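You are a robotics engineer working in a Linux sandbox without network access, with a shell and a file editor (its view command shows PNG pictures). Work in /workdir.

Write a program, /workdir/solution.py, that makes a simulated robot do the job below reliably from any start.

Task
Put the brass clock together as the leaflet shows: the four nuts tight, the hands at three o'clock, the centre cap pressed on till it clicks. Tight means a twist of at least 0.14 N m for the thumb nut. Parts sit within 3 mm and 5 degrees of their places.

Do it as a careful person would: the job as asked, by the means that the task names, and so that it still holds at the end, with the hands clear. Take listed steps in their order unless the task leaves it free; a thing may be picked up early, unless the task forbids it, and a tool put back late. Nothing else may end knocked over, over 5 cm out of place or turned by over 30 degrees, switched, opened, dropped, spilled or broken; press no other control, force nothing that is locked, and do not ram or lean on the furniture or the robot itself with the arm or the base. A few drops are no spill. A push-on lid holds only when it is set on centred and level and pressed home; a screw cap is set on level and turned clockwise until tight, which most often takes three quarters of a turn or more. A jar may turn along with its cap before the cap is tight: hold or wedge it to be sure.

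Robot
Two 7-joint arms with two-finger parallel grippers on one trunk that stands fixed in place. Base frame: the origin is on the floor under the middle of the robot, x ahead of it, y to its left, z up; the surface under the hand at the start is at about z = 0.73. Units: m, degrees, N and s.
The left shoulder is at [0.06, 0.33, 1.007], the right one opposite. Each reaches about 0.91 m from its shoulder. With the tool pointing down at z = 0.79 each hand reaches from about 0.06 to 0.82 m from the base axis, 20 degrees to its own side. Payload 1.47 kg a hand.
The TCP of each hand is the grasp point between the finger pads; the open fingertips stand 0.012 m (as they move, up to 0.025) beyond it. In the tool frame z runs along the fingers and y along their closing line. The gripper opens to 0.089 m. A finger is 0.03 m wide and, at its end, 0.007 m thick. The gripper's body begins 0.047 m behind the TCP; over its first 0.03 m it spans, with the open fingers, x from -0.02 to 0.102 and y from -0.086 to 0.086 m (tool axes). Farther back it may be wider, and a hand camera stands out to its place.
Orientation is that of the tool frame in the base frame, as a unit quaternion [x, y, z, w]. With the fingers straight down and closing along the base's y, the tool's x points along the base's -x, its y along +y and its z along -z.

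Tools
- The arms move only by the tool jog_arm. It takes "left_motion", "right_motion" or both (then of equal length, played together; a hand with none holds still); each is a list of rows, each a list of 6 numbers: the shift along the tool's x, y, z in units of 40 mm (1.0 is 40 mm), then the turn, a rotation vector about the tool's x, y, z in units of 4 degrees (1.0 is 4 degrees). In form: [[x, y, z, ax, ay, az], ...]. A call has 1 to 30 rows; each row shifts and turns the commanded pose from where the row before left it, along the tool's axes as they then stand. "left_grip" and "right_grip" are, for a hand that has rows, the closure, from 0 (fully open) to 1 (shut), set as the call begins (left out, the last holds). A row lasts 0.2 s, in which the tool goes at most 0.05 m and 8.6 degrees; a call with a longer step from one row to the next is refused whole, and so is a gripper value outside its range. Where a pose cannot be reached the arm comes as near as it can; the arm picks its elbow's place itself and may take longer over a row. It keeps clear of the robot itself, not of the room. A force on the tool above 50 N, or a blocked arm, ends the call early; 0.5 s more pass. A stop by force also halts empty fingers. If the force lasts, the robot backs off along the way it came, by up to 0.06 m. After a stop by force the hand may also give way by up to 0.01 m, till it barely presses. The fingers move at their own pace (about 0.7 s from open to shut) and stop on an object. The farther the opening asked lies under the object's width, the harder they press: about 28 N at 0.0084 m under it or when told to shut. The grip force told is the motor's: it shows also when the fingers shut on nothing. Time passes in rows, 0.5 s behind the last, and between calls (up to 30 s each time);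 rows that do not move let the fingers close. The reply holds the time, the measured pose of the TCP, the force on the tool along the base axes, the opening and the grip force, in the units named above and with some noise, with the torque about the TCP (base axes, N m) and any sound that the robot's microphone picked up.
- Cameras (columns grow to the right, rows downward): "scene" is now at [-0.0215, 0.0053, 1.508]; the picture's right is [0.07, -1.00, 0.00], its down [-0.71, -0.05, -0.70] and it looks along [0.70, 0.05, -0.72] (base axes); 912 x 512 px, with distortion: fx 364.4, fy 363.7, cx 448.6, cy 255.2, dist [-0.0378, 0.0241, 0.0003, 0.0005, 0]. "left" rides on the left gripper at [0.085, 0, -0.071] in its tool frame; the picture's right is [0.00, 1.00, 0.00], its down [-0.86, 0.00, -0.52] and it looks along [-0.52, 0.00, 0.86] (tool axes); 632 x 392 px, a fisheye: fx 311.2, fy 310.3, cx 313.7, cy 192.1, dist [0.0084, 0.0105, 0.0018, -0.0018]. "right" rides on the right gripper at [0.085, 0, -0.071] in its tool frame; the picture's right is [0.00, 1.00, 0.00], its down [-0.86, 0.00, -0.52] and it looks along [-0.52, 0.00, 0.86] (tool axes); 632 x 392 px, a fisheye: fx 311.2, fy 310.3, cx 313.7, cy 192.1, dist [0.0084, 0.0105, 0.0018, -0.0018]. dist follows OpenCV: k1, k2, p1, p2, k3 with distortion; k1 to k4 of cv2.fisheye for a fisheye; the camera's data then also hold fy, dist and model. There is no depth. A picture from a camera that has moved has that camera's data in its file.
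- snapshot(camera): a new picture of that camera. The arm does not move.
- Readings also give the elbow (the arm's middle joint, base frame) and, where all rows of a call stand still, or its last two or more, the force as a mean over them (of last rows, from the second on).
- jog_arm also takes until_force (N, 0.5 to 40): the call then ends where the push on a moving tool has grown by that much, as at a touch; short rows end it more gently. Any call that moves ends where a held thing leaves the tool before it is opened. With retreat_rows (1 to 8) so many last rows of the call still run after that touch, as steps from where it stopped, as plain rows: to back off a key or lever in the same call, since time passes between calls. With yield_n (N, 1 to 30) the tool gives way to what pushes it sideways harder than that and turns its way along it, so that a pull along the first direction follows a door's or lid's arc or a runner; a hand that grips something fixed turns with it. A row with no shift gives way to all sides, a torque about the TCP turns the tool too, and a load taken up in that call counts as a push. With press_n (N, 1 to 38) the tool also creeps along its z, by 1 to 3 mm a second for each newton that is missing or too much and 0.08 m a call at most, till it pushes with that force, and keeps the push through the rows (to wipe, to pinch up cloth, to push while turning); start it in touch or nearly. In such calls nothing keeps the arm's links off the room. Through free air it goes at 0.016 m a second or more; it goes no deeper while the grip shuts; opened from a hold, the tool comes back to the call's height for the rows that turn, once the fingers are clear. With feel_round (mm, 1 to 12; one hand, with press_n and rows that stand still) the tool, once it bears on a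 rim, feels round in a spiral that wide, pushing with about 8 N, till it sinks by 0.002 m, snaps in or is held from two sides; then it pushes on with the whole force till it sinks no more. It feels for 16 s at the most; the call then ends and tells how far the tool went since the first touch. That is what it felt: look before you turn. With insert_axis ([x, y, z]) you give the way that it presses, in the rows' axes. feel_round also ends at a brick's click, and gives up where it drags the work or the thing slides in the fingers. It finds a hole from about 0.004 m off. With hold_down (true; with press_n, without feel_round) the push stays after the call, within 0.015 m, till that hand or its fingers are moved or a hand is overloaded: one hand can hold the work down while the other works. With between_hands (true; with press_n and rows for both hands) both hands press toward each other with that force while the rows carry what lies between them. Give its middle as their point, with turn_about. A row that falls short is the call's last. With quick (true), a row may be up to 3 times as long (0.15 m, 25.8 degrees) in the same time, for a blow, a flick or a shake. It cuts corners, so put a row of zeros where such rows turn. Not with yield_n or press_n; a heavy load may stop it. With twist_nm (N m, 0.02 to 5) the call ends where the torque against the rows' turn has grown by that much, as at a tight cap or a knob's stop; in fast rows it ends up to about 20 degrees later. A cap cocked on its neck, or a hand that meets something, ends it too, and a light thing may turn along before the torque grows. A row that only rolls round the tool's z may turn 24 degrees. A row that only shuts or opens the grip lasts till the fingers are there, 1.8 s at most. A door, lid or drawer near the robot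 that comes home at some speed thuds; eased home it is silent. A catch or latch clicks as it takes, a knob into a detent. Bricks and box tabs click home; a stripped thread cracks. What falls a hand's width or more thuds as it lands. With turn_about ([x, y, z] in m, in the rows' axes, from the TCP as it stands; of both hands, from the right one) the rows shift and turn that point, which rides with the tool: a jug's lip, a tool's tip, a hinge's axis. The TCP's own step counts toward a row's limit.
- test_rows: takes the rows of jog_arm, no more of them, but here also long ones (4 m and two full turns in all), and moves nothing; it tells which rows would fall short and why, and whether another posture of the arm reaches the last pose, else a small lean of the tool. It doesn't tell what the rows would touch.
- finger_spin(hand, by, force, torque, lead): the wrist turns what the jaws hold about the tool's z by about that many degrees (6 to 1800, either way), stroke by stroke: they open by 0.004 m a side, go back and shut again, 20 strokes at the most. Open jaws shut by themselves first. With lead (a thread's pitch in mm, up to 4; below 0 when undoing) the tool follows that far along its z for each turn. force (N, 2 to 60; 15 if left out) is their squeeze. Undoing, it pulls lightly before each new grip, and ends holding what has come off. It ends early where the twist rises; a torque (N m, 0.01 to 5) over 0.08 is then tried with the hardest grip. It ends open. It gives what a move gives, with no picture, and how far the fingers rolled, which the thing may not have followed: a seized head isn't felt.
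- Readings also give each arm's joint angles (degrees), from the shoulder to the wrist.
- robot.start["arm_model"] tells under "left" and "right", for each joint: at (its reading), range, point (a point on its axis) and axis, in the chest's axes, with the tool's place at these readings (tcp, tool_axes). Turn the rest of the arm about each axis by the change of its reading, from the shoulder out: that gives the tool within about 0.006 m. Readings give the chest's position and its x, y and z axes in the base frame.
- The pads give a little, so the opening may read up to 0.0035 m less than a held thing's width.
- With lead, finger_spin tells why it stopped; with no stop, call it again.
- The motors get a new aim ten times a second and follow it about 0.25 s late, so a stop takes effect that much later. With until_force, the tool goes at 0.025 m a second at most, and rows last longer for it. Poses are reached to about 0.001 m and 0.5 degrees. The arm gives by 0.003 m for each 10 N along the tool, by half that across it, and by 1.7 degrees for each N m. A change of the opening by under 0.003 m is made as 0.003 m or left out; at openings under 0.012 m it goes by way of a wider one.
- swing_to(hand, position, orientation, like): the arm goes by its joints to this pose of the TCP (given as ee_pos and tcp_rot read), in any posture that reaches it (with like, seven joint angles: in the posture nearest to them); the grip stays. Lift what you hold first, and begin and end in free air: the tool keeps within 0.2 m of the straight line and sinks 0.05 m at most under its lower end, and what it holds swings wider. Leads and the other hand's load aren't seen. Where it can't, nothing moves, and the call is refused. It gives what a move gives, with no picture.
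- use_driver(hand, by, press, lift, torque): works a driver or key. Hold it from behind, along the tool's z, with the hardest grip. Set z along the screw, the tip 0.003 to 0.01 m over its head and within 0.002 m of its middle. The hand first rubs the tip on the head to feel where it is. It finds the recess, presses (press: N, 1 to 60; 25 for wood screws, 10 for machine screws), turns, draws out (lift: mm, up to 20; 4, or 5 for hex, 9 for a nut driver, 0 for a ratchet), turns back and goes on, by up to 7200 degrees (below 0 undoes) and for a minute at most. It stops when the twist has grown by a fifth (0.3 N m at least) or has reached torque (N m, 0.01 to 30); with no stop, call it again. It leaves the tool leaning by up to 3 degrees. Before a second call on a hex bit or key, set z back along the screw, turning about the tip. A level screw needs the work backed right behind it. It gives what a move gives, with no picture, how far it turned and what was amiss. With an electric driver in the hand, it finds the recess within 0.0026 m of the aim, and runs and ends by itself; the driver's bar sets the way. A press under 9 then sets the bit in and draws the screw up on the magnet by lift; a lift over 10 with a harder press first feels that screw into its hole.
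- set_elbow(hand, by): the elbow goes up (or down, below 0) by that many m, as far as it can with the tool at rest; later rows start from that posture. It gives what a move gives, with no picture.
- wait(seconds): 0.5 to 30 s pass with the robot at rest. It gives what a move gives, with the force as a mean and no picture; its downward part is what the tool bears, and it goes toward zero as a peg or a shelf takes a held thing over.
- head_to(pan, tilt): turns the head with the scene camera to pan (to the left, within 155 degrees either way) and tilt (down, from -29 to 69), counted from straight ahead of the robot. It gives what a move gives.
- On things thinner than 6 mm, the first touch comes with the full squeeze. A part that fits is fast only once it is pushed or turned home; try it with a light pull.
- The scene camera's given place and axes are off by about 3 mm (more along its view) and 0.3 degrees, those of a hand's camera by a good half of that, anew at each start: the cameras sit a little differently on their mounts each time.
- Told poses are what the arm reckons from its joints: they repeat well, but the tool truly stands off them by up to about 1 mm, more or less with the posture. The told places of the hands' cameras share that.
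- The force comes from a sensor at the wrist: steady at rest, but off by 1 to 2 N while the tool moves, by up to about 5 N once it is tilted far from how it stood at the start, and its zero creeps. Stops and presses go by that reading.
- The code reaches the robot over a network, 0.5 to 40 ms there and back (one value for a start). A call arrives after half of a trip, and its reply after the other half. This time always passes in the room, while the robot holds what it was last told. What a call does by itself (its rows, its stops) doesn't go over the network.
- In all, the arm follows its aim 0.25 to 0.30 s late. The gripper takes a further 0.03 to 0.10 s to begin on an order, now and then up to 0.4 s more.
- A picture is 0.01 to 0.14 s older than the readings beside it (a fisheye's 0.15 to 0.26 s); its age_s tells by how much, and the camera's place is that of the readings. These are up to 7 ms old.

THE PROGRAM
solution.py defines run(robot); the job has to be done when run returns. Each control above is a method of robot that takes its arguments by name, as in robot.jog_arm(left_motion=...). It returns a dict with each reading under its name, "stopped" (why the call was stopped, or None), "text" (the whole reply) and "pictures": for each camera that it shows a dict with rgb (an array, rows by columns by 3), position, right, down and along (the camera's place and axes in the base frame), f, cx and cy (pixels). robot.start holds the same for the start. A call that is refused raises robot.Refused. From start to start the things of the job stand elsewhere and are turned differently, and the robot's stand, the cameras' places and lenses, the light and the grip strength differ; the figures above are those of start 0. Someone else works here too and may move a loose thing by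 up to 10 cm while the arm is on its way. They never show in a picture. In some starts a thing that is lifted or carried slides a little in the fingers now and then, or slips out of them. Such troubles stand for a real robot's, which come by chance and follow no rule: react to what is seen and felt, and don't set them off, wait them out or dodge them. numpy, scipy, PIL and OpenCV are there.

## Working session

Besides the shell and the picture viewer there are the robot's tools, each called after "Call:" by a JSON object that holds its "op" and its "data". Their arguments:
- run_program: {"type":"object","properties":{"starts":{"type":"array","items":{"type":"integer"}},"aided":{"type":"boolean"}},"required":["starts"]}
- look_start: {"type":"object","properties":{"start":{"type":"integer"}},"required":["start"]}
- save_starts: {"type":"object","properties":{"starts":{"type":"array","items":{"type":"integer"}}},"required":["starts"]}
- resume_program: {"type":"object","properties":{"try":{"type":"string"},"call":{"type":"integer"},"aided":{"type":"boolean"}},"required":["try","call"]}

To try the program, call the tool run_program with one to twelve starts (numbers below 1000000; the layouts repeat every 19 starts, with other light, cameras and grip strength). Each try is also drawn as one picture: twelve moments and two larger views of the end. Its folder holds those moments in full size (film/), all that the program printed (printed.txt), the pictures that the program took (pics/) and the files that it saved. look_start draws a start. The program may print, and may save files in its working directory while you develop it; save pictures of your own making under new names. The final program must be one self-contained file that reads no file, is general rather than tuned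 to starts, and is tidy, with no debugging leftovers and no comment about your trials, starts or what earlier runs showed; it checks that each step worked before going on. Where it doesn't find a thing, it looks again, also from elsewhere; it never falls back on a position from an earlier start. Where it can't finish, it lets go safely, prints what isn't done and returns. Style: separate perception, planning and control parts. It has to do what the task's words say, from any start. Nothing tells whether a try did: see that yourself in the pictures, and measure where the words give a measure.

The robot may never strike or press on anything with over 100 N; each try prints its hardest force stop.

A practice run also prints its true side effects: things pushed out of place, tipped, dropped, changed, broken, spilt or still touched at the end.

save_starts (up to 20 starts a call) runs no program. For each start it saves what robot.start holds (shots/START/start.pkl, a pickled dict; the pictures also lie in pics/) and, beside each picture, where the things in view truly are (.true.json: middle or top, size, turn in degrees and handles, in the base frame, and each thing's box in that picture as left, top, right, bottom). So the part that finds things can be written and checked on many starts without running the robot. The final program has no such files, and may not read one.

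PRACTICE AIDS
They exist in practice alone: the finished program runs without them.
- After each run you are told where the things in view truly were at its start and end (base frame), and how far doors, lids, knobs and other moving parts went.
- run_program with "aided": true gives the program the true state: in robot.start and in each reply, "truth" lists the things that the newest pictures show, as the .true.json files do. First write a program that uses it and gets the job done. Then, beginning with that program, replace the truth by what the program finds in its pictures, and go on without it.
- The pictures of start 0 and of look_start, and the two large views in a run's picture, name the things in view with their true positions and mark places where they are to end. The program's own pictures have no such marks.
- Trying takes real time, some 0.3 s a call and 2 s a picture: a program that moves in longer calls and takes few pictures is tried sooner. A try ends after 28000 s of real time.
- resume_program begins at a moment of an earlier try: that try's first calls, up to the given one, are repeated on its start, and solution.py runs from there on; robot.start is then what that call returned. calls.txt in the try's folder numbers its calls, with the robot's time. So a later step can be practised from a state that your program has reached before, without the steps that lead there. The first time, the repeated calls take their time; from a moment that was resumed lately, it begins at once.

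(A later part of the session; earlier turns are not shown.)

```bash
cd /workdir; cat dev/devaid.py dev/build.py dev/lib.py dev/x4.py; cat /tmp/show.py; ls runs
```

```text
# ---- development aids (not in the final program) ----
import pickle, base64, time as _time
np.set_printoptions(suppress=True, linewidth=200, precision=2)
DEV = {"calls": 0, "done": [], "views": 0, "t": 0.0}
class DevStop(Exception): pass
class DevRobot:
    def __init__(self, robot):
        self._r = robot; self.start = robot.start; self.Refused = robot.Refused
        if DEV_STATE:
            fake = dict(position=[0, 0, 0], right=[1, 0, 0], down=[0, 1, 0], along=[0, 0, 1])
            self.start = dict(robot.wait(seconds=0.5), pictures={"left": fake, "right": fake})
    def __getattr__(self, name):
        def call(**kw):
            DEV["calls"] += 1
            r = getattr(self._r, name)(**kw)
            DEV["t"] = r.get("time_s", DEV["t"])
            if r.get("truth"): DEV["truth"] = r["truth"]
            log = open("log.txt", "a"); log.write("%d %s %s\n   %s\n" % (DEV["calls"], name, {k: (len(v) if k.endswith("motion") else v) for k, v in kw.items()}, _brief(r["text"]))); log.close()
            for word in ("heard",):
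                if word in r["text"]: note("  SOUND", [l for l in r["text"].split("\n") if word in l][0][:120])
            return r
        return call
def _brief(text):
    return " | ".join(l for l in text.split("\n") if not any(w in l for w in ("elbow:", "chest", "head pan", "truth", "allow a turn")))[:1500]
def _fmt(a):
    if isinstance(a, Fit): return "%s s%.2f n%d" % (_fmt(a.pose), a.support, a.count)
    if isinstance(a, np.ndarray) and a.shape == (4, 4): return "(%.2f %.2f %.2f yaw %.2f%s)" % (*a[:3, 3], yaw_of(a), " tilt %.1f" % tilt_of(a) if tilt_of(a) > 0.05 else "")
    if isinstance(a, np.ndarray): return "[" + " ".join("%.2f" % x for x in a.ravel()) + "]"
    if isinstance(a, float): return "%.2f" % a
    return str(a)
def note(*a):
    with open("notes.txt", "a") as f: f.write("c%d v%d " % (DEV["calls"], DEV["views"] - 1) + " ".join(_fmt(x) for x in a) + "\n")
def _things(maker):
    return {t.name: (getattr(t.carrier, "name", None) or getattr(t.carrier, "side", None), t.place) for t in maker.bench.things}
def dev_view(arm, picture, view):
    meta = {k: v for k, v in picture.items() if k != "rgb"}
    maker = DEV["maker"]
    pickle.dump({"meta": meta, "call": DEV["calls"], "side": arm.side, "tool": view.tool, "mount": arm.mount, "fix": view.fix, "opening": view.opening,
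                 "things": _things(maker), "poses": {t.name: t.pose for t in maker.bench.things}, "truth": DEV.get("truth"), "png": cv2.imencode(".png", picture["rgb"])[1]}, open("v%03d.pkl" % DEV["views"], "wb"))
    DEV["views"] += 1
def dev_skip(maker, name): return name in DEV["done"] or name in DEV_SKIP
def dev_done(maker, name):
    DEV["done"].append(name)
    note("== done", name, "t=%.0f" % DEV["t"])
    state = {"dev": {k: DEV[k] for k in ("calls", "done", "views")}, "things": _things(maker), "seats": {t.name: t.seat for t in maker.bench.things}, "table": maker.bench.table.maps if maker.bench.table else None,
             "maker": {k: v for k, v in vars(maker).items() if k not in ("robot", "bench", "arms", "assemble")},
             "arms": {s: {k: v for k, v in vars(a).items() if k not in ("robot", "reply")} for s, a in maker.arms.items()}}
    pickle.dump(state, open("state_%s.pkl" % name.replace(" ", "_"), "wb"))
    if name == DEV_UNTIL: raise DevStop
def dev_restore(maker):
    DEV["maker"] = maker
    if not DEV_STATE: return
    import zlib
    state = pickle.loads(zlib.decompress(base64.b64decode(DEV_STATE)))
    DEV.update(state["dev"]); DEV["calls"] += 1; vars(maker).update(state["maker"])
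    named = {t.name: t for t in maker.bench.things}; named.update(maker.arms); named[None] = None
    for n, (c, p) in state["things"].items(): named[n].carrier, named[n].place = named[c], squared_up(p)
    if state["table"]: maker.bench.table = TableTop.__new__(TableTop); maker.bench.table.maps = state["table"]
    for s, v in state["arms"].items(): vars(maker.arms[s]).update(v)
    for n, p in state.get("seats", {}).items(): named[n].seat = p
def dev_offset(part, tool): return shifted(tool, np.array(DEV_OFFSETS.get(part.name, [0, 0, 0]), float))
def dev_guard(f):
    try: return f()
    except DevStop: return ["stopped"]
    except Exception:
        import traceback; note("CRASH", traceback.format_exc()); raise
"""python dev/build.py [final] [until=STEP] [from=RUN:STEP] [off=dict] [extra=file]"""
import sys, glob, base64, zlib, pickle, re
A=dict(a.split('=',1) if '=' in a else (a,1) for a in sys.argv[1:])
src=''.join(open(f).read() for f in sorted(glob.glob('/workdir/dev/src/*.py')))
if 'final' in A:
    src=''.join(l for l in src.splitlines(True) if not l.rstrip().endswith('#dev'))
else:
    state=''
    if 'from' in A:
        run,step=A['from'].split(':'); d=glob.glob('/workdir/runs/%03d_*'%int(run))[0]
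        raw=open(d+'/state_%s.pkl'%step.replace(' ','_'),'rb').read(); state=base64.b64encode(zlib.compress(raw)).decode()
        print('resume: try',d.split('/')[-1],'call',pickle.loads(raw)['dev']['calls'])
    src+='\n\n'+open('/workdir/dev/devaid.py').read()+'DEV_UNTIL = %r\nDEV_OFFSETS = %s\nDEV_STATE = %r\n'%(A.get('until'),A.get('off','{}'),state)
    src+='DEV_SKIP = %r\n'%A.get('skip','').split(',')
    if 'extra' in A: src+=open(A['extra']).read()
open('/workdir/solution.py','w').write(src); compile(src,'solution.py','exec')
"""dev helper: loads the source modules into one namespace, plus drawing aids"""
import glob, pickle, json, sys
import numpy as np, cv2
np.set_printoptions(suppress=True,linewidth=200,precision=2,threshold=200)
for _f in sorted(glob.glob('/workdir/dev/src/*.py')):
    exec(compile(open(_f).read(),_f,'exec'),globals())
def pk(run,name): return pickle.load(open(glob.glob('/workdir/runs/%03d_*'%run)[0]+'/'+name+'.pkl','rb'))
def save(name,im): cv2.imwrite(name,im[:,:,::-1])
def gam(im,g=0.6): return (255*(im/255.)**g).astype(np.uint8)
def grid(ims,n):
    h=max(i.shape[0] for i in ims); w=max(i.shape[1] for i in ims)
    W=np.zeros((h*((len(ims)+n-1)//n),w*n,3),np.uint8)
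    for i,im in enumerate(ims):
        if im.ndim==2: im=np.dstack([im]*3)
        W[(i//n)*h:(i//n)*h+im.shape[0],(i%n)*w:(i%n)*w+im.shape[1]]=im
    return W
def zoom(v,P,half=50,k=4,pts=(),g=0.75,label=None):
    """crop of view v around world point P with overlays [(uv,colour)]"""
    u=np.round(v.project(np.array(P,float))).astype(int)
    im=cv2.copyMakeBorder(v.rgb,400,400,400,400,cv2.BORDER_CONSTANT)[u[1]+400-half:u[1]+400+half,u[0]+400-half:u[0]+400+half]
    im=gam(cv2.resize(im,None,fx=k,fy=k,interpolation=cv2.INTER_CUBIC),g)
    for uv,col in pts:
        for q in (uv-u+half+0.5)*k-0.5: cv2.circle(im,(int(q[0]*16),int(q[1]*16)),16,col,-1,cv2.LINE_AA,4)
    if label: cv2.putText(im,label,(3,14),0,0.45,(255,255,255),1,cv2.LINE_AA)
    return im
def overlay(v,shape,T,half=50,k=4,others=(),P=None,label=None):
    e=visible_edges(v,shape,T,others); m=match_edges(v,e,1.5); good=m.found&(np.abs(m.offset)<0.8); uv=v.project(e.points)
    return zoom(v,apply(T,shape.cloud.mean(0)) if P is None else P,half,k,[(uv[good],(0,255,0)),(uv[~good],(255,0,0))],label=label)
def top(v,T,z,half,res=0.15):
    a=np.arange(half,-half,-res); A,B=np.meshgrid(a,a,indexing='ij')
    uv=v.project(apply(T,np.stack([A,B,np.full_like(A,z)],-1))).astype(np.float32)
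    return cv2.remap(v.rgb,uv[...,0],uv[...,1],cv2.INTER_CUBIC)
CAL9=frame(turn(np.degrees([0.00118664,0.00325112,-0.00099745])),[-0.509,-0.410,0.312])
def v3(name,fix=None):
    d=pk(3,name); c=d['pic']; s=d['read']
    h=min(('left','right'),key=lambda h:np.linalg.norm(np.array(c['position'])-s[h+'_ee_pos']))
    return mkview(c,(CAL9 if h=='left' else np.eye(4)) if fix is None else fix)
def mkview(c,fix=np.eye(4)): return View(c,told_pose(c)@inverse(MOUNT0),MOUNT0,fix,89.)
MOUNT0=frame(turn([0,-31.15,0])@np.array([[0,-1.,0],[1,0,0],[0,0,1]]),[85,0,-70.5])
def pstr(T): return '(%.2f %.2f %.2f yaw %.2f tilt %.2f)'%(*T[:3,3],yaw_of(T),tilt_of(T))
def tune(make,p0,groups,sig=0.35,free=(3,3,0.3,0,0,0),psig=1.5,reaches=(3,2,1.5,1.5)):
    """fits shape parameters; groups=[(views,pose,others)], each view may shift by sig mm"""
    from scipy.spatial import cKDTree
    names=list(p0); x=np.array([p0[k] for k in names],float); x0=x.copy()
    obs=[(g,v,(G[2] if len(G)>2 else ())) for g,G in enumerate(groups) for v in G[0]]
    n=len(x); N=n+6*len(groups)+3*len(obs); y=np.zeros(N); y[:n]=x
    S=np.r_[np.full(n,psig),np.tile(np.maximum(free,1e-3),len(groups)),np.full(3*len(obs),max(sig,1e-3))]
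    def pose(y,i):
        g=obs[i][0]; T=groups[g][1]; o=n+6*len(groups)+3*i
        return shifted(nudged(T,y[n+6*g:n+6*g+6],T),y[o:o+3])
    for reach in reaches:
        sh=make(**dict(zip(names,y[:n]))); alts=[make(**dict(zip(names,y[:n]+0.15*e))) for e in np.eye(n)]
        H=np.diag(1/S**2); b=-(y-np.r_[x0,np.zeros(N-n)])/S**2; sup=[]
        for i,(g,v,oth) in enumerate(obs):
            T=pose(y,i); e=visible_edges(v,sh,T,oth); m=match_edges(v,e,reach); w=edge_weights(m,reach)/0.7**2; J=np.zeros((len(w),N)); own=apply(inverse(T),e.points)
            if not len(w): continue
            for k,a in enumerate(alts):
                ea=a.edges(apply(inverse(T),v.eye)); d,j=cKDTree(ea.points).query(own); dv=ea.points[j]-own; dv-=ea.along[j]*np.sum(dv*ea.along[j],1)[:,None]
                J[:,k]=np.where(norm(dv)<0.4,np.sum((v.project(apply(T,own+dv))-m.pixels)*m.normal,1)/0.15,0)
            for k in list(range(n+6*g,n+6*g+6))+list(range(n+6*len(groups)+3*i,n+6*len(groups)+3*i+3)):
                y2=y.copy(); y2[k]+=0.01; J[:,k]=np.sum((v.project(apply(pose(y2,i),own))-m.pixels)*m.normal,1)/0.01
            H+=J.T@(w[:,None]*J); b+=J.T@(w*m.offset); sup.append(np.mean(m.found&(abs(m.offset)<0.9)))
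        y=y+np.linalg.solve(H,b)
    sd=np.sqrt(np.diag(np.linalg.inv(H)))
    print(' '.join('%s=%.2f(%.2f)'%(k,a,s) for k,a,s in zip(names,y,sd)),'| support %.2f'%np.mean(sup))
    return dict(zip(names,y[:n])),make(**dict(zip(names,y[:n]))),[pose(y,i) for i in range(len(obs))]
def note(*a): pass
def rv(run,i):
    d=pk(run,'v%03d'%i); pic=dict(d['meta']); pic['rgb']=cv2.imdecode(d['png'],1)
    v=View(pic,d['tool'],d['mount'],d['fix'],d['opening']); v.d=d; v.poses=d['poses']; return v
def bench_of(v):
    b=Bench(); named={t.name:t for t in b.things}
    class A: pose=v.tool
    named.update({'left':A,'right':A,None:None})
    for n,(c,p) in v.d['things'].items(): named[n].carrier,named[n].place=named[c],p
    b.named=named
    return b
def rv(run,i):
    d=pickle.load(open(glob.glob('/workdir/runs/'+('%03d_*'%run if isinstance(run,int) else '%03d_start%d'%run))[0]+'/v%03d.pkl'%i,'rb')); pic=dict(d['meta']); pic['rgb']=cv2.imdecode(d['png'],1)
    v=View(pic,d['tool'],d['mount'],d['fix'],d['opening']); v.d=d; v.poses=d['poses']; v.pic=pic; return v
def nviews(run): return len(glob.glob('/workdir/runs/%03d_start%d/v*.pkl'%run))
def raw(run,i): return pickle.load(open('/workdir/runs/%03d_start%d/v%03d.pkl'%(*run,i),'rb'))
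def lab(im,t):
    im=im.copy(); cv2.putText(im,t,(3,14),0,0.45,(255,255,255),1,cv2.LINE_AA); return im
def tr(v,word): return [(t['name'],[round(1000*c) for c in t['centre']],t['yaw'],t['tilt']) for t in (v.d if hasattr(v,'d') else v)['truth'] or [] if word in t['name']]
import re
def events(run,word):
    out=[]
    for l in open('/workdir/runs/%03d_start%d/notes.txt'%run):
        m=re.match(r'c(\d+) v(-?\d+) +(.*)',l)
        if m and m.group(3).startswith(word): out.append((int(m.group(2)),m.group(3)))
    return out
CAL=pickle.load(open('/workdir/dev/cal19.pkl','rb'))
def rvc(run,i):
    v=rv(run,i)
    if run[0]==19: v.fix=CAL[run[1],v.d['side']]
    return v

import dataclasses
def dial_tests(self):
    d = self.bench.dial; g0 = d.grip
    for lean, depth in [(0,4.5),(6,7),(12,9.7),(18,12.8),(18,4.5),(24,4.5),(30,4.5),(36,5),(42,6),(30,13),(42,13)]:
        d.grip = dataclasses.replace(g0, leans=(lean,), depth=depth, deepening=0.0, width=20.5)
        note("DIALTEST", lean, depth)
        try:
            self.take(d, d.pose); arm = d.carrier; goal = at_height(d.pose, 730); w0 = arm.opening
            arm.move(shifted(arm.aim, 30*UP), pace=6.0); a = arm.aim
            arm.move(shifted(a, [-20, -40, 60]), pace=20.0); arm.move(a, pace=20.0)
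            v = arm.look(); e = v.tool @ d.place
            f = refine(DIAL, e, [v], [3,3,3,4,4,3], reaches=(8,5,3,1.5))
            note("DIALRES", lean, depth, "w %.1f -> %.1f" % (w0, arm.opening), "s %.2f" % f.support, (f.pose - e)[:3,3], turn_vector(f.pose @ inverse(e)))
            self.set_on_table(d, goal)
        except Setback as e:
            note("DIALFAIL", e); self.recover(None)
    d.grip = dataclasses.replace(g0, leans=(0,))
_rng = np.random.default_rng(1)
def touches2(self, part, tool, force=3.0):
    arm, floor = part.carrier, tool[2, 3]
    off = 1.3 * heading(_rng.uniform(0, 360)); slow = [floor + gate for gate in part.gates] + [floor]
    arm.home_in(shifted(tool, off + (part.gates[0] + 2.5) * UP), 7.0)
    touched = arm.feel_down(descent(arm.aim[2, 3], floor - force, slow), force)
    note("  direct", off, "to", (arm.pose - tool)[:3, 3], touched, arm.force)
    for k in range(5):
        if arm.pose[2, 3] - floor < 1.5: break
        t0 = DEV["t"]; a0 = arm.aim
        arm.follow([arm.aim] * 2, press_n=6.0, feel_round=4.0, insert_axis=(arm.commanded_axes.T @ -UP).round(4).tolist())
        note("  FEEL", (arm.pose - tool)[:3, 3], turn_vector(arm.read @ inverse(a0)), arm.force, "%.1fs" % (DEV["t"] - t0), arm.opening, [l for l in arm.reply["text"].split("\n") if not l.startswith(("left_", "right_", "chest", "head", "time", "truth"))])
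        arm.trust_reading(); arm.rest(); note("    rest", (arm.pose - tool)[:3, 3], arm.force)
    v = arm.look(); self.check_hold(part, v); self.find_clock(arm, [v])
    yield arm.pose[2, 3] - floor
    raise Setback("feel failed")
Clockmaker.touches = touches2
_steps = Clockmaker.steps
def steps2(self):
    for n, s in _steps(self):
        if "nut" in n or "cap" in n or n in ("pillar 3", "pillar 4", "medium wheel", "check hands"): continue
        yield n, s
        if n == "calibrate right": yield "dial tests", partial(dial_tests, self)
Clockmaker.steps = steps2
TRIES = 2
import sys,re
run,a,b,skip=sys.argv[1],int(sys.argv[2]),int(sys.argv[3]),sys.argv[4]
n=0
for l in open('/workdir/runs/%s/log.txt'%run):
    if l[0]!=' ':
        n=int(l.split()[0])
        if a<=n<=b: print(l.strip()[:110],end=' ')
    elif a<=n<=b:
        ps=[p.strip() for p in l.split('|')]
        print('::',' | '.join(re.sub(r'^(left|right)_','',p) for p in ps if not p.startswith(skip) and not any(w in p for w in ('time_s','torque:','gripper_force','mean force','tcp_rot')))[:420])
002_start3
003_start9
004_start3
005_start3
006_start0
007_start9
008_start0
009_start0
010_start0
011_start0
012_start0
013_start0
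013_start3
013_start9
014_start0
015_start0
016_start0
017_start0
018_start0
019_start1
019_start10
019_start11
019_start12
019_start2
019_start3
019_start4
019_start5
019_start6
019_start7
019_start8
019_start9
020_start10
020_start11
020_start9
```

```bash
cd /workdir; grep -v "hold\|in hand\|DIAL" runs/020_start9/notes.txt | cut -c1-420 | sed -n '30,140p'
```

```text
(no output)
```

```bash
cd /workdir; for s in 1 2 3 4 5 6 7 8 9 10 11 12; do echo "== $s"; grep -E "SETBACK|GAVE|LOST|CRASH" runs/019_start$s/notes.txt | cut -c1-150 | head -8; done; grep -E "thread|spin|cap top|push|SOUND|hand |led" runs/019_start1/notes.txt | cut -c1-330 | head -50
```

```text
== 1
c73 v12 SETBACK the back plate is not where it was
c98 v18 SETBACK the back plate is not where it was
c123 v24 SETBACK the back plate is not where it was
c148 v30 SETBACK the back plate is not where it was
c173 v36 SETBACK the back plate is not where it was
c173 v36 GAVE UP calibrate right
c234 v40 SETBACK the anchor does not go on
c279 v42 SETBACK the anchor does not go on
== 2
c69 v12 SETBACK the back plate is not where it was
c151 v22 SETBACK the anchor does not go on
c196 v24 SETBACK the anchor does not go on
c241 v26 SETBACK the anchor does not go on
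c286 v28 SETBACK the anchor does not go on
c331 v30 SETBACK the anchor does not go on
c331 v30 GAVE UP anchor
c335 v30 SETBACK the left arm fell short of its target
== 3
c126 v16 SETBACK the anchor does not go on
c551 v79 CRASH Traceback (most recent call last):
== 4
c378 v62 SETBACK no arm can carry the nut 1
c380 v62 SETBACK no arm can carry the nut 1
c382 v62 SETBACK no arm can carry the nut 1
c384 v62 SETBACK no arm can carry the nut 1
c386 v62 SETBACK no arm can carry the nut 1
c386 v62 GAVE UP nut 1
c404 v64 SETBACK the right arm was stopped: stopped in row 6 (right hand): the held thing left the tool; the commanded pose is now the measured one
c406 v64 LOST nut 2 (610.26 -155.28 770.51 yaw 0.31)
== 5
c73 v12 SETBACK the back plate is not where it was
c98 v18 SETBACK the back plate is not where it was
c123 v24 SETBACK the back plate is not where it was
c148 v30 SETBACK the back plate is not where it was
c173 v36 SETBACK the back plate is not where it was
c173 v36 GAVE UP calibrate right
c182 v37 SETBACK the anchor is not where it was
c198 v41 SETBACK the anchor is not where it was
== 6
c130 v16 SETBACK the anchor does not go on
c175 v18 SETBACK the anchor does not go on
c220 v20 SETBACK the anchor does not go on
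c265 v22 SETBACK the anchor does not go on
c310 v24 SETBACK the anchor does not go on
c310 v24 GAVE UP anchor
c535 v51 SETBACK the right arm was stopped: stopped in row 7 (right hand): the held thing left the tool; the commanded pose is now the measured one
c537 v51 LOST pillar 2 (637.29 -143.87 772.62 yaw -0.11)
== 7
c601 v86 SETBACK the dial does not go on
c603 v86 LOST dial (608.83 19.58 797.55 yaw -2.96)
c620 v90 SETBACK no arm can carry the dial
c622 v90 SETBACK no arm can carry the dial
c624 v90 SETBACK no arm can carry the dial
c626 v90 SETBACK no arm can carry the dial
c626 v90 GAVE UP dial
c716 v103 SETBACK the back plate is not where it was
== 8
c9 v2 SETBACK the back plate is not to be seen
c24 v5 SETBACK the front plate is not to be seen
c103 v19 SETBACK the anchor is not where it was
c121 v23 SETBACK the anchor is not where it was
c141 v27 SETBACK the anchor is not where it was
c159 v31 SETBACK the anchor is not where it was
c177 v35 SETBACK the anchor is not where it was
c177 v35 GAVE UP anchor
== 9
c126 v16 SETBACK the anchor does not go on
== 10
c131 v16 SETBACK the anchor does not go on
c451 v64 SETBACK no arm can carry the nut 1
c453 v64 SETBACK no arm can carry the nut 1
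c455 v64 SETBACK no arm can carry the nut 1
c457 v64 SETBACK no arm can carry the nut 1
c459 v64 SETBACK no arm can carry the nut 1
c459 v64 GAVE UP nut 1
c684 v93 SETBACK the hour hand does not go on
== 11
c130 v16 SETBACK the anchor does not go on
c175 v18 SETBACK the anchor does not go on
c183 v19 SETBACK the left arm was stopped: stopped in row 2 (left hand): the held thing left the tool; the commanded pose is now the measured one
c184 v19 LOST anchor (659.85 25.03 847.69 yaw -107.58)
c201 v24 SETBACK the anchor is not where it was
c219 v28 SETBACK the anchor is not where it was
c219 v28 GAVE UP anchor
c536 v75 SETBACK the left arm was stopped: stopped in row 7 (left hand): the held thing left the tool; the commanded pose is now the measured one
== 12
c462 v74 SETBACK the jaws did not close on the nut 3
c469 v75 SETBACK the nut 3 is not where it was
c487 v79 SETBACK the nut 3 is not where it was
c505 v83 SETBACK the nut 3 is not where it was
c523 v87 SETBACK the nut 3 is not where it was
c523 v87 GAVE UP nut 3
c34 v7   in hand [-0.86 -2.08 21.75] plan [0.00 0.00 21.40]
c54 v9   in hand [-0.04 -0.11 17.23] plan [0.00 -0.00 17.21]
c190 v38   in hand [0.74 -0.18 15.87] plan [-0.00 -0.00 15.31]
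c325 v47   in hand [0.18 -0.24 20.63] plan [0.00 -0.00 20.31]
c354 v52   in hand [0.54 -0.06 14.38] plan [0.00 0.00 14.31]
c383 v57   in hand [0.32 -0.09 16.56] plan [0.00 -0.00 16.81]
c416 v62   in hand [-0.33 -0.17 19.24] plan [0.00 -0.00 19.31]
c447 v67   in hand [-1.89 -2.20 14.37] plan [0.00 0.00 14.28]
c502 v72   in hand [-2.01 -2.48 11.33] plan [0.00 0.00 11.40]
c606 v79   in hand [-2.35 -2.34 11.75] plan [0.00 0.00 11.40]
c704 v86   in hand [-1.68 -2.42 11.48] plan [0.00 0.00 11.40]
c782 v93   in hand [-25.97 -2.08 14.73] plan [-25.05 -0.00 14.68]
c829 v98   in hand [-1.56 -2.28 21.85] plan [0.00 0.00 21.20]
c850 v100   thread None True [-0.12 0.54 -0.20] [-0.20 0.40 0.20]
c851 v100   spin False [1.82 -1.74 35.50] [0.10 0.40 0.00] ['fingers rolled: 0.0', 'strokes: 0', 'stopped: the grip shut on nothing']
c852 v100   spin False [1.82 -1.74 35.50] [0.10 0.40 0.00] ['fingers rolled: 0.0', 'strokes: 0', 'stopped: the jaws are shut, and hold nothing']
c853 v100   spin False [1.82 -1.74 35.50] [0.20 0.40 0.10] ['fingers rolled: 0.0', 'strokes: 0', 'stopped: the jaws are shut, and hold nothing']
c869 v102   spin False [1.25 -2.18 31.10] [0.00 0.70 -0.10] ['fingers rolled: 222.0', 'strokes: 9', 'stopped: the arm has no room for the strokes']
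c870 v102   spin False [1.25 -2.18 31.20] [-0.10 0.80 -0.10] ['fingers rolled: 2.0', 'strokes: 5', 'stopped: the arm has no room for the strokes']
c871 v102   spin False [1.25 -2.18 31.20] [0.00 0.60 0.00] ['fingers rolled: 2.0', 'strokes: 5', 'stopped: the arm has no room for the strokes']
c906 v104   in hand [-1.41 -2.29 21.26] plan [0.00 0.00 21.20]
c927 v106   thread None True [-0.70 -0.45 -4.20] [-0.40 0.40 -0.20]
c928 v106   spin False [0.73 -2.23 30.80] [0.00 0.10 -0.10] ['head pan, tilt: [6.3, 47.1]', 'fingers rolled: 1080.0', 'strokes: 7']
c929 v106   spin True [0.83 -1.83 28.00] [0.00 0.20 0.00] ['fingers rolled: 860.0', 'strokes: 7', 'stopped: the twist at the wrist rose to the torque asked for']
c944 v109   in hand [-1.64 -2.15 21.35] plan [0.00 0.00 21.20]
c965 v111   thread None True [-0.25 -0.49 -0.80] [-2.80 -0.40 -0.90]
c966 v111   spin False [2.35 -3.17 34.60] [-0.30 0.20 -0.20] ['head pan, tilt: [6.3, 47.1]', 'fingers rolled: 1080.0', 'strokes: 7']
c967 v111   spin False [2.65 -2.87 33.30] [-0.10 0.30 -0.10] ['head pan, tilt: [6.3, 47.1]', 'fingers rolled: 1080.0', 'strokes: 7']
c968 v111   spin True [1.95 -3.37 33.50] [-0.30 0.00 0.00] ['fingers rolled: 34.0', 'strokes: 3', 'stopped: the twist at the wrist rose to the torque asked for']
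c983 v114   in hand [-0.89 41.32 20.61] plan [-0.00 43.20 21.84]
c1026 v119   in hand [0.65 -0.12 20.68] plan [0.00 -0.00 20.60]
c1049 v123 take hour hand right yaw -9 lean 0 (601.23 -316.52 743.19 yaw -8.60) s0.97 n100 [0.86 -0.73 -0.02]
c1057 v124   in hand [-1.30 -2.31 22.65] plan [0.00 0.00 22.20]
c1075 v127 == done hour hand t=1955
c1078 v128 take minute hand right yaw -9 lean 0 (595.30 -356.16 743.20 yaw -8.38) s0.95 n121 [1.00 0.17 -0.02]
c1086 v129   in hand [-1.28 -2.47 22.37] plan [0.00 0.00 22.20]
c1116 v132 == done minute hand t=2014
c1121 v133   hand hour hand 0.89 53 (0.21 0.43 -0.08 yaw 0.30)
c1121 v133   hand minute hand 0.78 109 (0.53 -0.46 -0.33 yaw -0.04)
c1134 v135   in hand [-0.96 -2.02 21.48] plan [0.00 0.00 21.40]
c1160 v139   cap top True [0.62 -0.34 2.60]
c1161 v139     push 15 [0.76 -0.22 -0.20] [-5.30 -3.90 14.20] None
c1163 v139     push 25 [1.26 0.18 -0.70] [-9.10 -6.50 25.20] None
c1165 v139     push 32 [0.96 -0.02 -1.20] [-13.70 -9.50 31.90] None
c1166 v139   SOUND heard: snap
c1172 v140   hand hour hand 0.96 53 (0.13 0.45 -0.10 yaw 0.18)
c1172 v140   hand minute hand 0.74 76 (-0.08 -0.11 -0.04 yaw -0.51)
```

```bash
cd /workdir; wc -l runs/020_*/notes.txt; grep -E "direct|FEEL|rest|seated|clock|done|SETB" runs/020_start10/notes.txt | cut -c1-380 | head -90
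```

```text
  203 runs/020_start10/notes.txt
  200 runs/020_start11/notes.txt
   25 runs/020_start9/notes.txt
  428 total
c9 v2 == done survey t=15
c21 v5 == done calibrate left t=50
c62 v9 == done bring near t=123
c75 v12 == done calibrate right t=151
c288 v42 == done dial tests t=446
c306 v45   clock (616.33 3.39 745.98 yaw 2.15) s0.91 n813 [-0.84 -0.72 -0.02]
c310 v46   clock (616.56 3.39 745.88 yaw 2.11) s0.88 n746 [0.24 -0.00 -0.12]
c314 v46   direct [-1.30 -0.10 0.00] to [-0.47 0.25 -0.34] True [0.50 0.00 0.70]
c316 v47   clock (616.70 3.36 746.01 yaw 2.06) s0.90 n573 [0.13 -0.03 0.01]
c321 v48   clock (616.35 3.29 745.82 yaw 2.17) s0.90 n767 [-0.34 -0.07 -0.18]
c321 v48   seated 0.77 176 (0.16 0.03 -0.69 yaw -1.11)
c321 v48 == done anchor t=496
c337 v51   clock (616.60 3.65 745.65 yaw 2.22) s0.86 n691 [0.25 0.36 -0.35]
c341 v52   clock (616.76 3.73 745.60 yaw 2.11) s0.87 n695 [0.16 0.08 -0.40]
c345 v52   direct [1.24 -0.40 0.00] to [1.47 -1.00 49.59] True [-0.20 0.30 0.90]
c346 v52   FEEL [0.17 0.60 -0.31] [-0.22 -0.11 -0.47] [-0.30 0.00 0.70] 8.2s 9.20 ["left joints allow a turn about the tool's z of: [220.0, -210.0]", 'the left tool went since the first touch: [-0.0016, 0.002, -0.0498]', 'stopped in row 2 (left hand): it sank and bears again, or is held from two sides; the commanded pose is now the measured one']
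c347 v52     rest [0.27 0.60 -0.41] [-0.30 -0.10 0.40]
c349 v53   clock (616.87 3.76 745.73 yaw 2.05) s0.85 n609 [0.11 0.02 -0.27]
c354 v54   clock (616.75 3.73 745.87 yaw 2.02) s0.85 n698 [-0.12 -0.03 -0.13]
c354 v54   seated 0.83 176 (0.39 0.13 1.08 yaw -0.00)
c354 v54 == done barrel t=549
c370 v57   clock (616.28 3.80 745.85 yaw 2.06) s0.85 n636 [-0.47 0.07 -0.15]
c374 v58   clock (616.25 3.74 745.72 yaw 2.06) s0.87 n664 [-0.03 -0.06 -0.28]
c379 v58   direct [0.80 1.02 0.00] to [0.83 0.17 -0.29] True [-0.10 0.00 0.20]
c381 v59   clock (616.55 3.48 745.59 yaw 2.01) s0.79 n592 [0.30 -0.26 -0.41]
c386 v60   clock (616.63 3.67 745.69 yaw 2.02) s0.80 n615 [0.08 0.19 -0.31]
c386 v60   seated 0.78 159 (0.31 -0.10 0.31 yaw -0.00)
c386 v60 == done large wheel t=596
c404 v63   clock (617.21 4.16 746.19 yaw 2.06) s0.78 n512 [0.58 0.49 0.19]
c408 v64   clock (617.32 3.93 746.08 yaw 1.92) s0.85 n265 [0.11 -0.23 0.08]
c412 v64   direct [1.23 -0.41 0.00] to [1.07 0.20 48.86] True [0.10 0.40 0.10]
c413 v64   FEEL [0.37 0.30 -0.44] [-0.13 -0.24 0.03] [0.10 0.00 0.20] 5.6s 14.40 ["right joints allow a turn about the tool's z of: [190.0, -200.0]", 'the right tool went since the first touch: [-0.0006, -0.0001, -0.0494]', 'stopped in row 2 (right hand): it sank and bears again, or is held from two sides; the commanded pose is now the measured one']
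c414 v64     rest [0.47 0.30 -0.44] [0.00 -0.10 -0.20]
c416 v65   clock (617.32 4.19 746.01 yaw 1.99) s0.64 n123 [0.00 0.26 0.01]
c421 v66   clock (617.44 4.09 745.94 yaw 1.83) s0.78 n275 [0.12 -0.10 -0.06]
c421 v66   seated 0.95 74 (0.09 0.20 -1.23 yaw -0.00)
c421 v66 == done pillar 1 t=648
c437 v69   clock (617.10 4.10 745.98 yaw 2.00) s0.81 n576 [-0.33 0.01 -0.02]
c441 v70   clock (617.44 4.02 745.74 yaw 1.99) s0.87 n526 [0.33 -0.08 -0.26]
c445 v70   direct [-0.49 1.20 0.00] to [-0.22 0.58 57.18] True [0.20 -0.40 -0.60]
c446 v70   FEEL [0.28 0.38 -0.12] [0.60 0.02 0.50] [-0.10 0.20 0.60] 6.1s 14.40 ["right joints allow a turn about the tool's z of: [180.0, -200.0]", 'the right tool went since the first touch: [0.0, -0.0011, -0.0492]', 'stopped in row 2 (right hand): it sank and bears again, or is held from two sides; the commanded pose is now the measured one']
c447 v70     rest [0.28 0.28 -0.12] [-0.30 0.10 0.30]
c449 v71   clock (617.48 4.30 745.93 yaw 1.92) s0.82 n357 [0.05 0.29 -0.07]
c454 v72   clock (617.34 4.17 745.78 yaw 2.03) s0.85 n513 [-0.14 -0.14 -0.22]
c454 v72   seated 0.89 74 (0.06 -0.35 0.66 yaw -0.00)
c454 v72 == done pillar 2 t=692
c470 v75   clock (617.40 4.08 745.86 yaw 1.94) s0.82 n383 [0.06 -0.09 -0.14]
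c474 v76   clock (617.47 4.01 745.85 yaw 1.86) s0.78 n150 [0.08 -0.07 -0.15]
c478 v76   direct [-1.15 0.60 0.00] to [-0.61 0.74 1.16] True [0.30 -0.40 -2.80]
c480 v77   clock (617.61 4.32 745.94 yaw 1.94) s0.68 n200 [0.14 0.31 -0.06]
c485 v78   clock (616.90 4.30 746.31 yaw 1.88) s0.69 n650 [-0.72 -0.02 0.31]
c485 v78   seated 0.79 415 (0.04 0.56 2.52 yaw -0.04)
c485 v78 == done front plate t=737
c501 v81   clock (616.85 4.26 746.09 yaw 1.95) s0.63 n604 [-0.04 -0.04 0.09]
c505 v82   clock (617.00 4.08 745.82 yaw 1.91) s0.61 n503 [0.15 -0.18 -0.18]
c509 v82   direct [0.61 -1.15 0.00] to [1.49 -0.90 5.03] True [-0.10 -0.20 1.70]
c510 v82   FEEL [-1.41 -1.90 -0.87] [0.88 0.13 -0.34] [-0.10 -0.50 1.70] 11.0s 21.60 ["right joints allow a turn about the tool's z of: [190.0, -200.0]", 'the right tool went since the first touch: [-0.0026, -0.0016, -0.0046]', 'stopped in row 2 (right hand): it sank and bears again, or is held from two sides; the commanded pose is now the measured one']
c511 v82     rest [-1.21 -1.50 -0.87] [-0.30 0.30 0.30]
c513 v83   clock (616.80 2.97 745.47 yaw 1.96) s0.77 n450 [-0.20 -1.11 -0.53]
c518 v84   clock (616.17 2.73 745.79 yaw 1.92) s0.70 n846 [-0.63 -0.24 -0.21]
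c518 v84   seated 0.89 328 (-0.17 -0.12 -0.37 yaw -0.02)
c518 v84 == done dial t=792
c536 v87   clock (614.89 2.16 745.37 yaw 2.00) s0.75 n800 [-1.27 -0.57 -0.63]
c540 v88   clock (614.85 2.13 745.58 yaw 1.94) s0.72 n813 [-0.05 -0.03 -0.42]
c544 v88   direct [-1.09 0.70 0.00] to [-0.47 0.75 31.45] True [0.30 -0.10 0.10]
c545 v88   FEEL [0.03 0.05 -1.85] [-0.16 -0.03 -0.04] [0.10 0.50 0.30] 4.7s 12.00 ["left joints allow a turn about the tool's z of: [280.0, -110.0]", 'the left tool went since the first touch: [0.0007, -0.0012, -0.0334]', 'stopped in row 2 (left hand): it sank and bears again, or is held from two sides; the commanded pose is now the measured one']
c546 v88     rest [0.03 0.05 -1.85] [0.10 0.50 0.10]
c548 v89   clock (615.01 2.07 745.86 yaw 1.85) s0.62 n722 [0.17 -0.06 -0.14]
c553 v90   clock (615.00 2.10 745.75 yaw 1.94) s0.70 n815 [-0.02 0.03 -0.25]
c553 v90   seated 0.81 106 (0.21 -0.08 -1.87 yaw -0.00)
c553 v90 == done hour wheel t=843
c571 v93   clock (616.30 3.15 745.51 yaw 1.98) s0.71 n723 [1.30 1.04 -0.49]
c572 v93 SETBACK the right arm fell short of its target
c576 v93 SETBACK row 1 steps farther than a row can; nothing moved
c579 v93 SETBACK the right arm fell short of its target
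c584 v93 SETBACK the right arm fell short of its target
c585 v93 SETBACK the right arm fell short of its target
c588 v93 SETBACK the right arm fell short of its target
```

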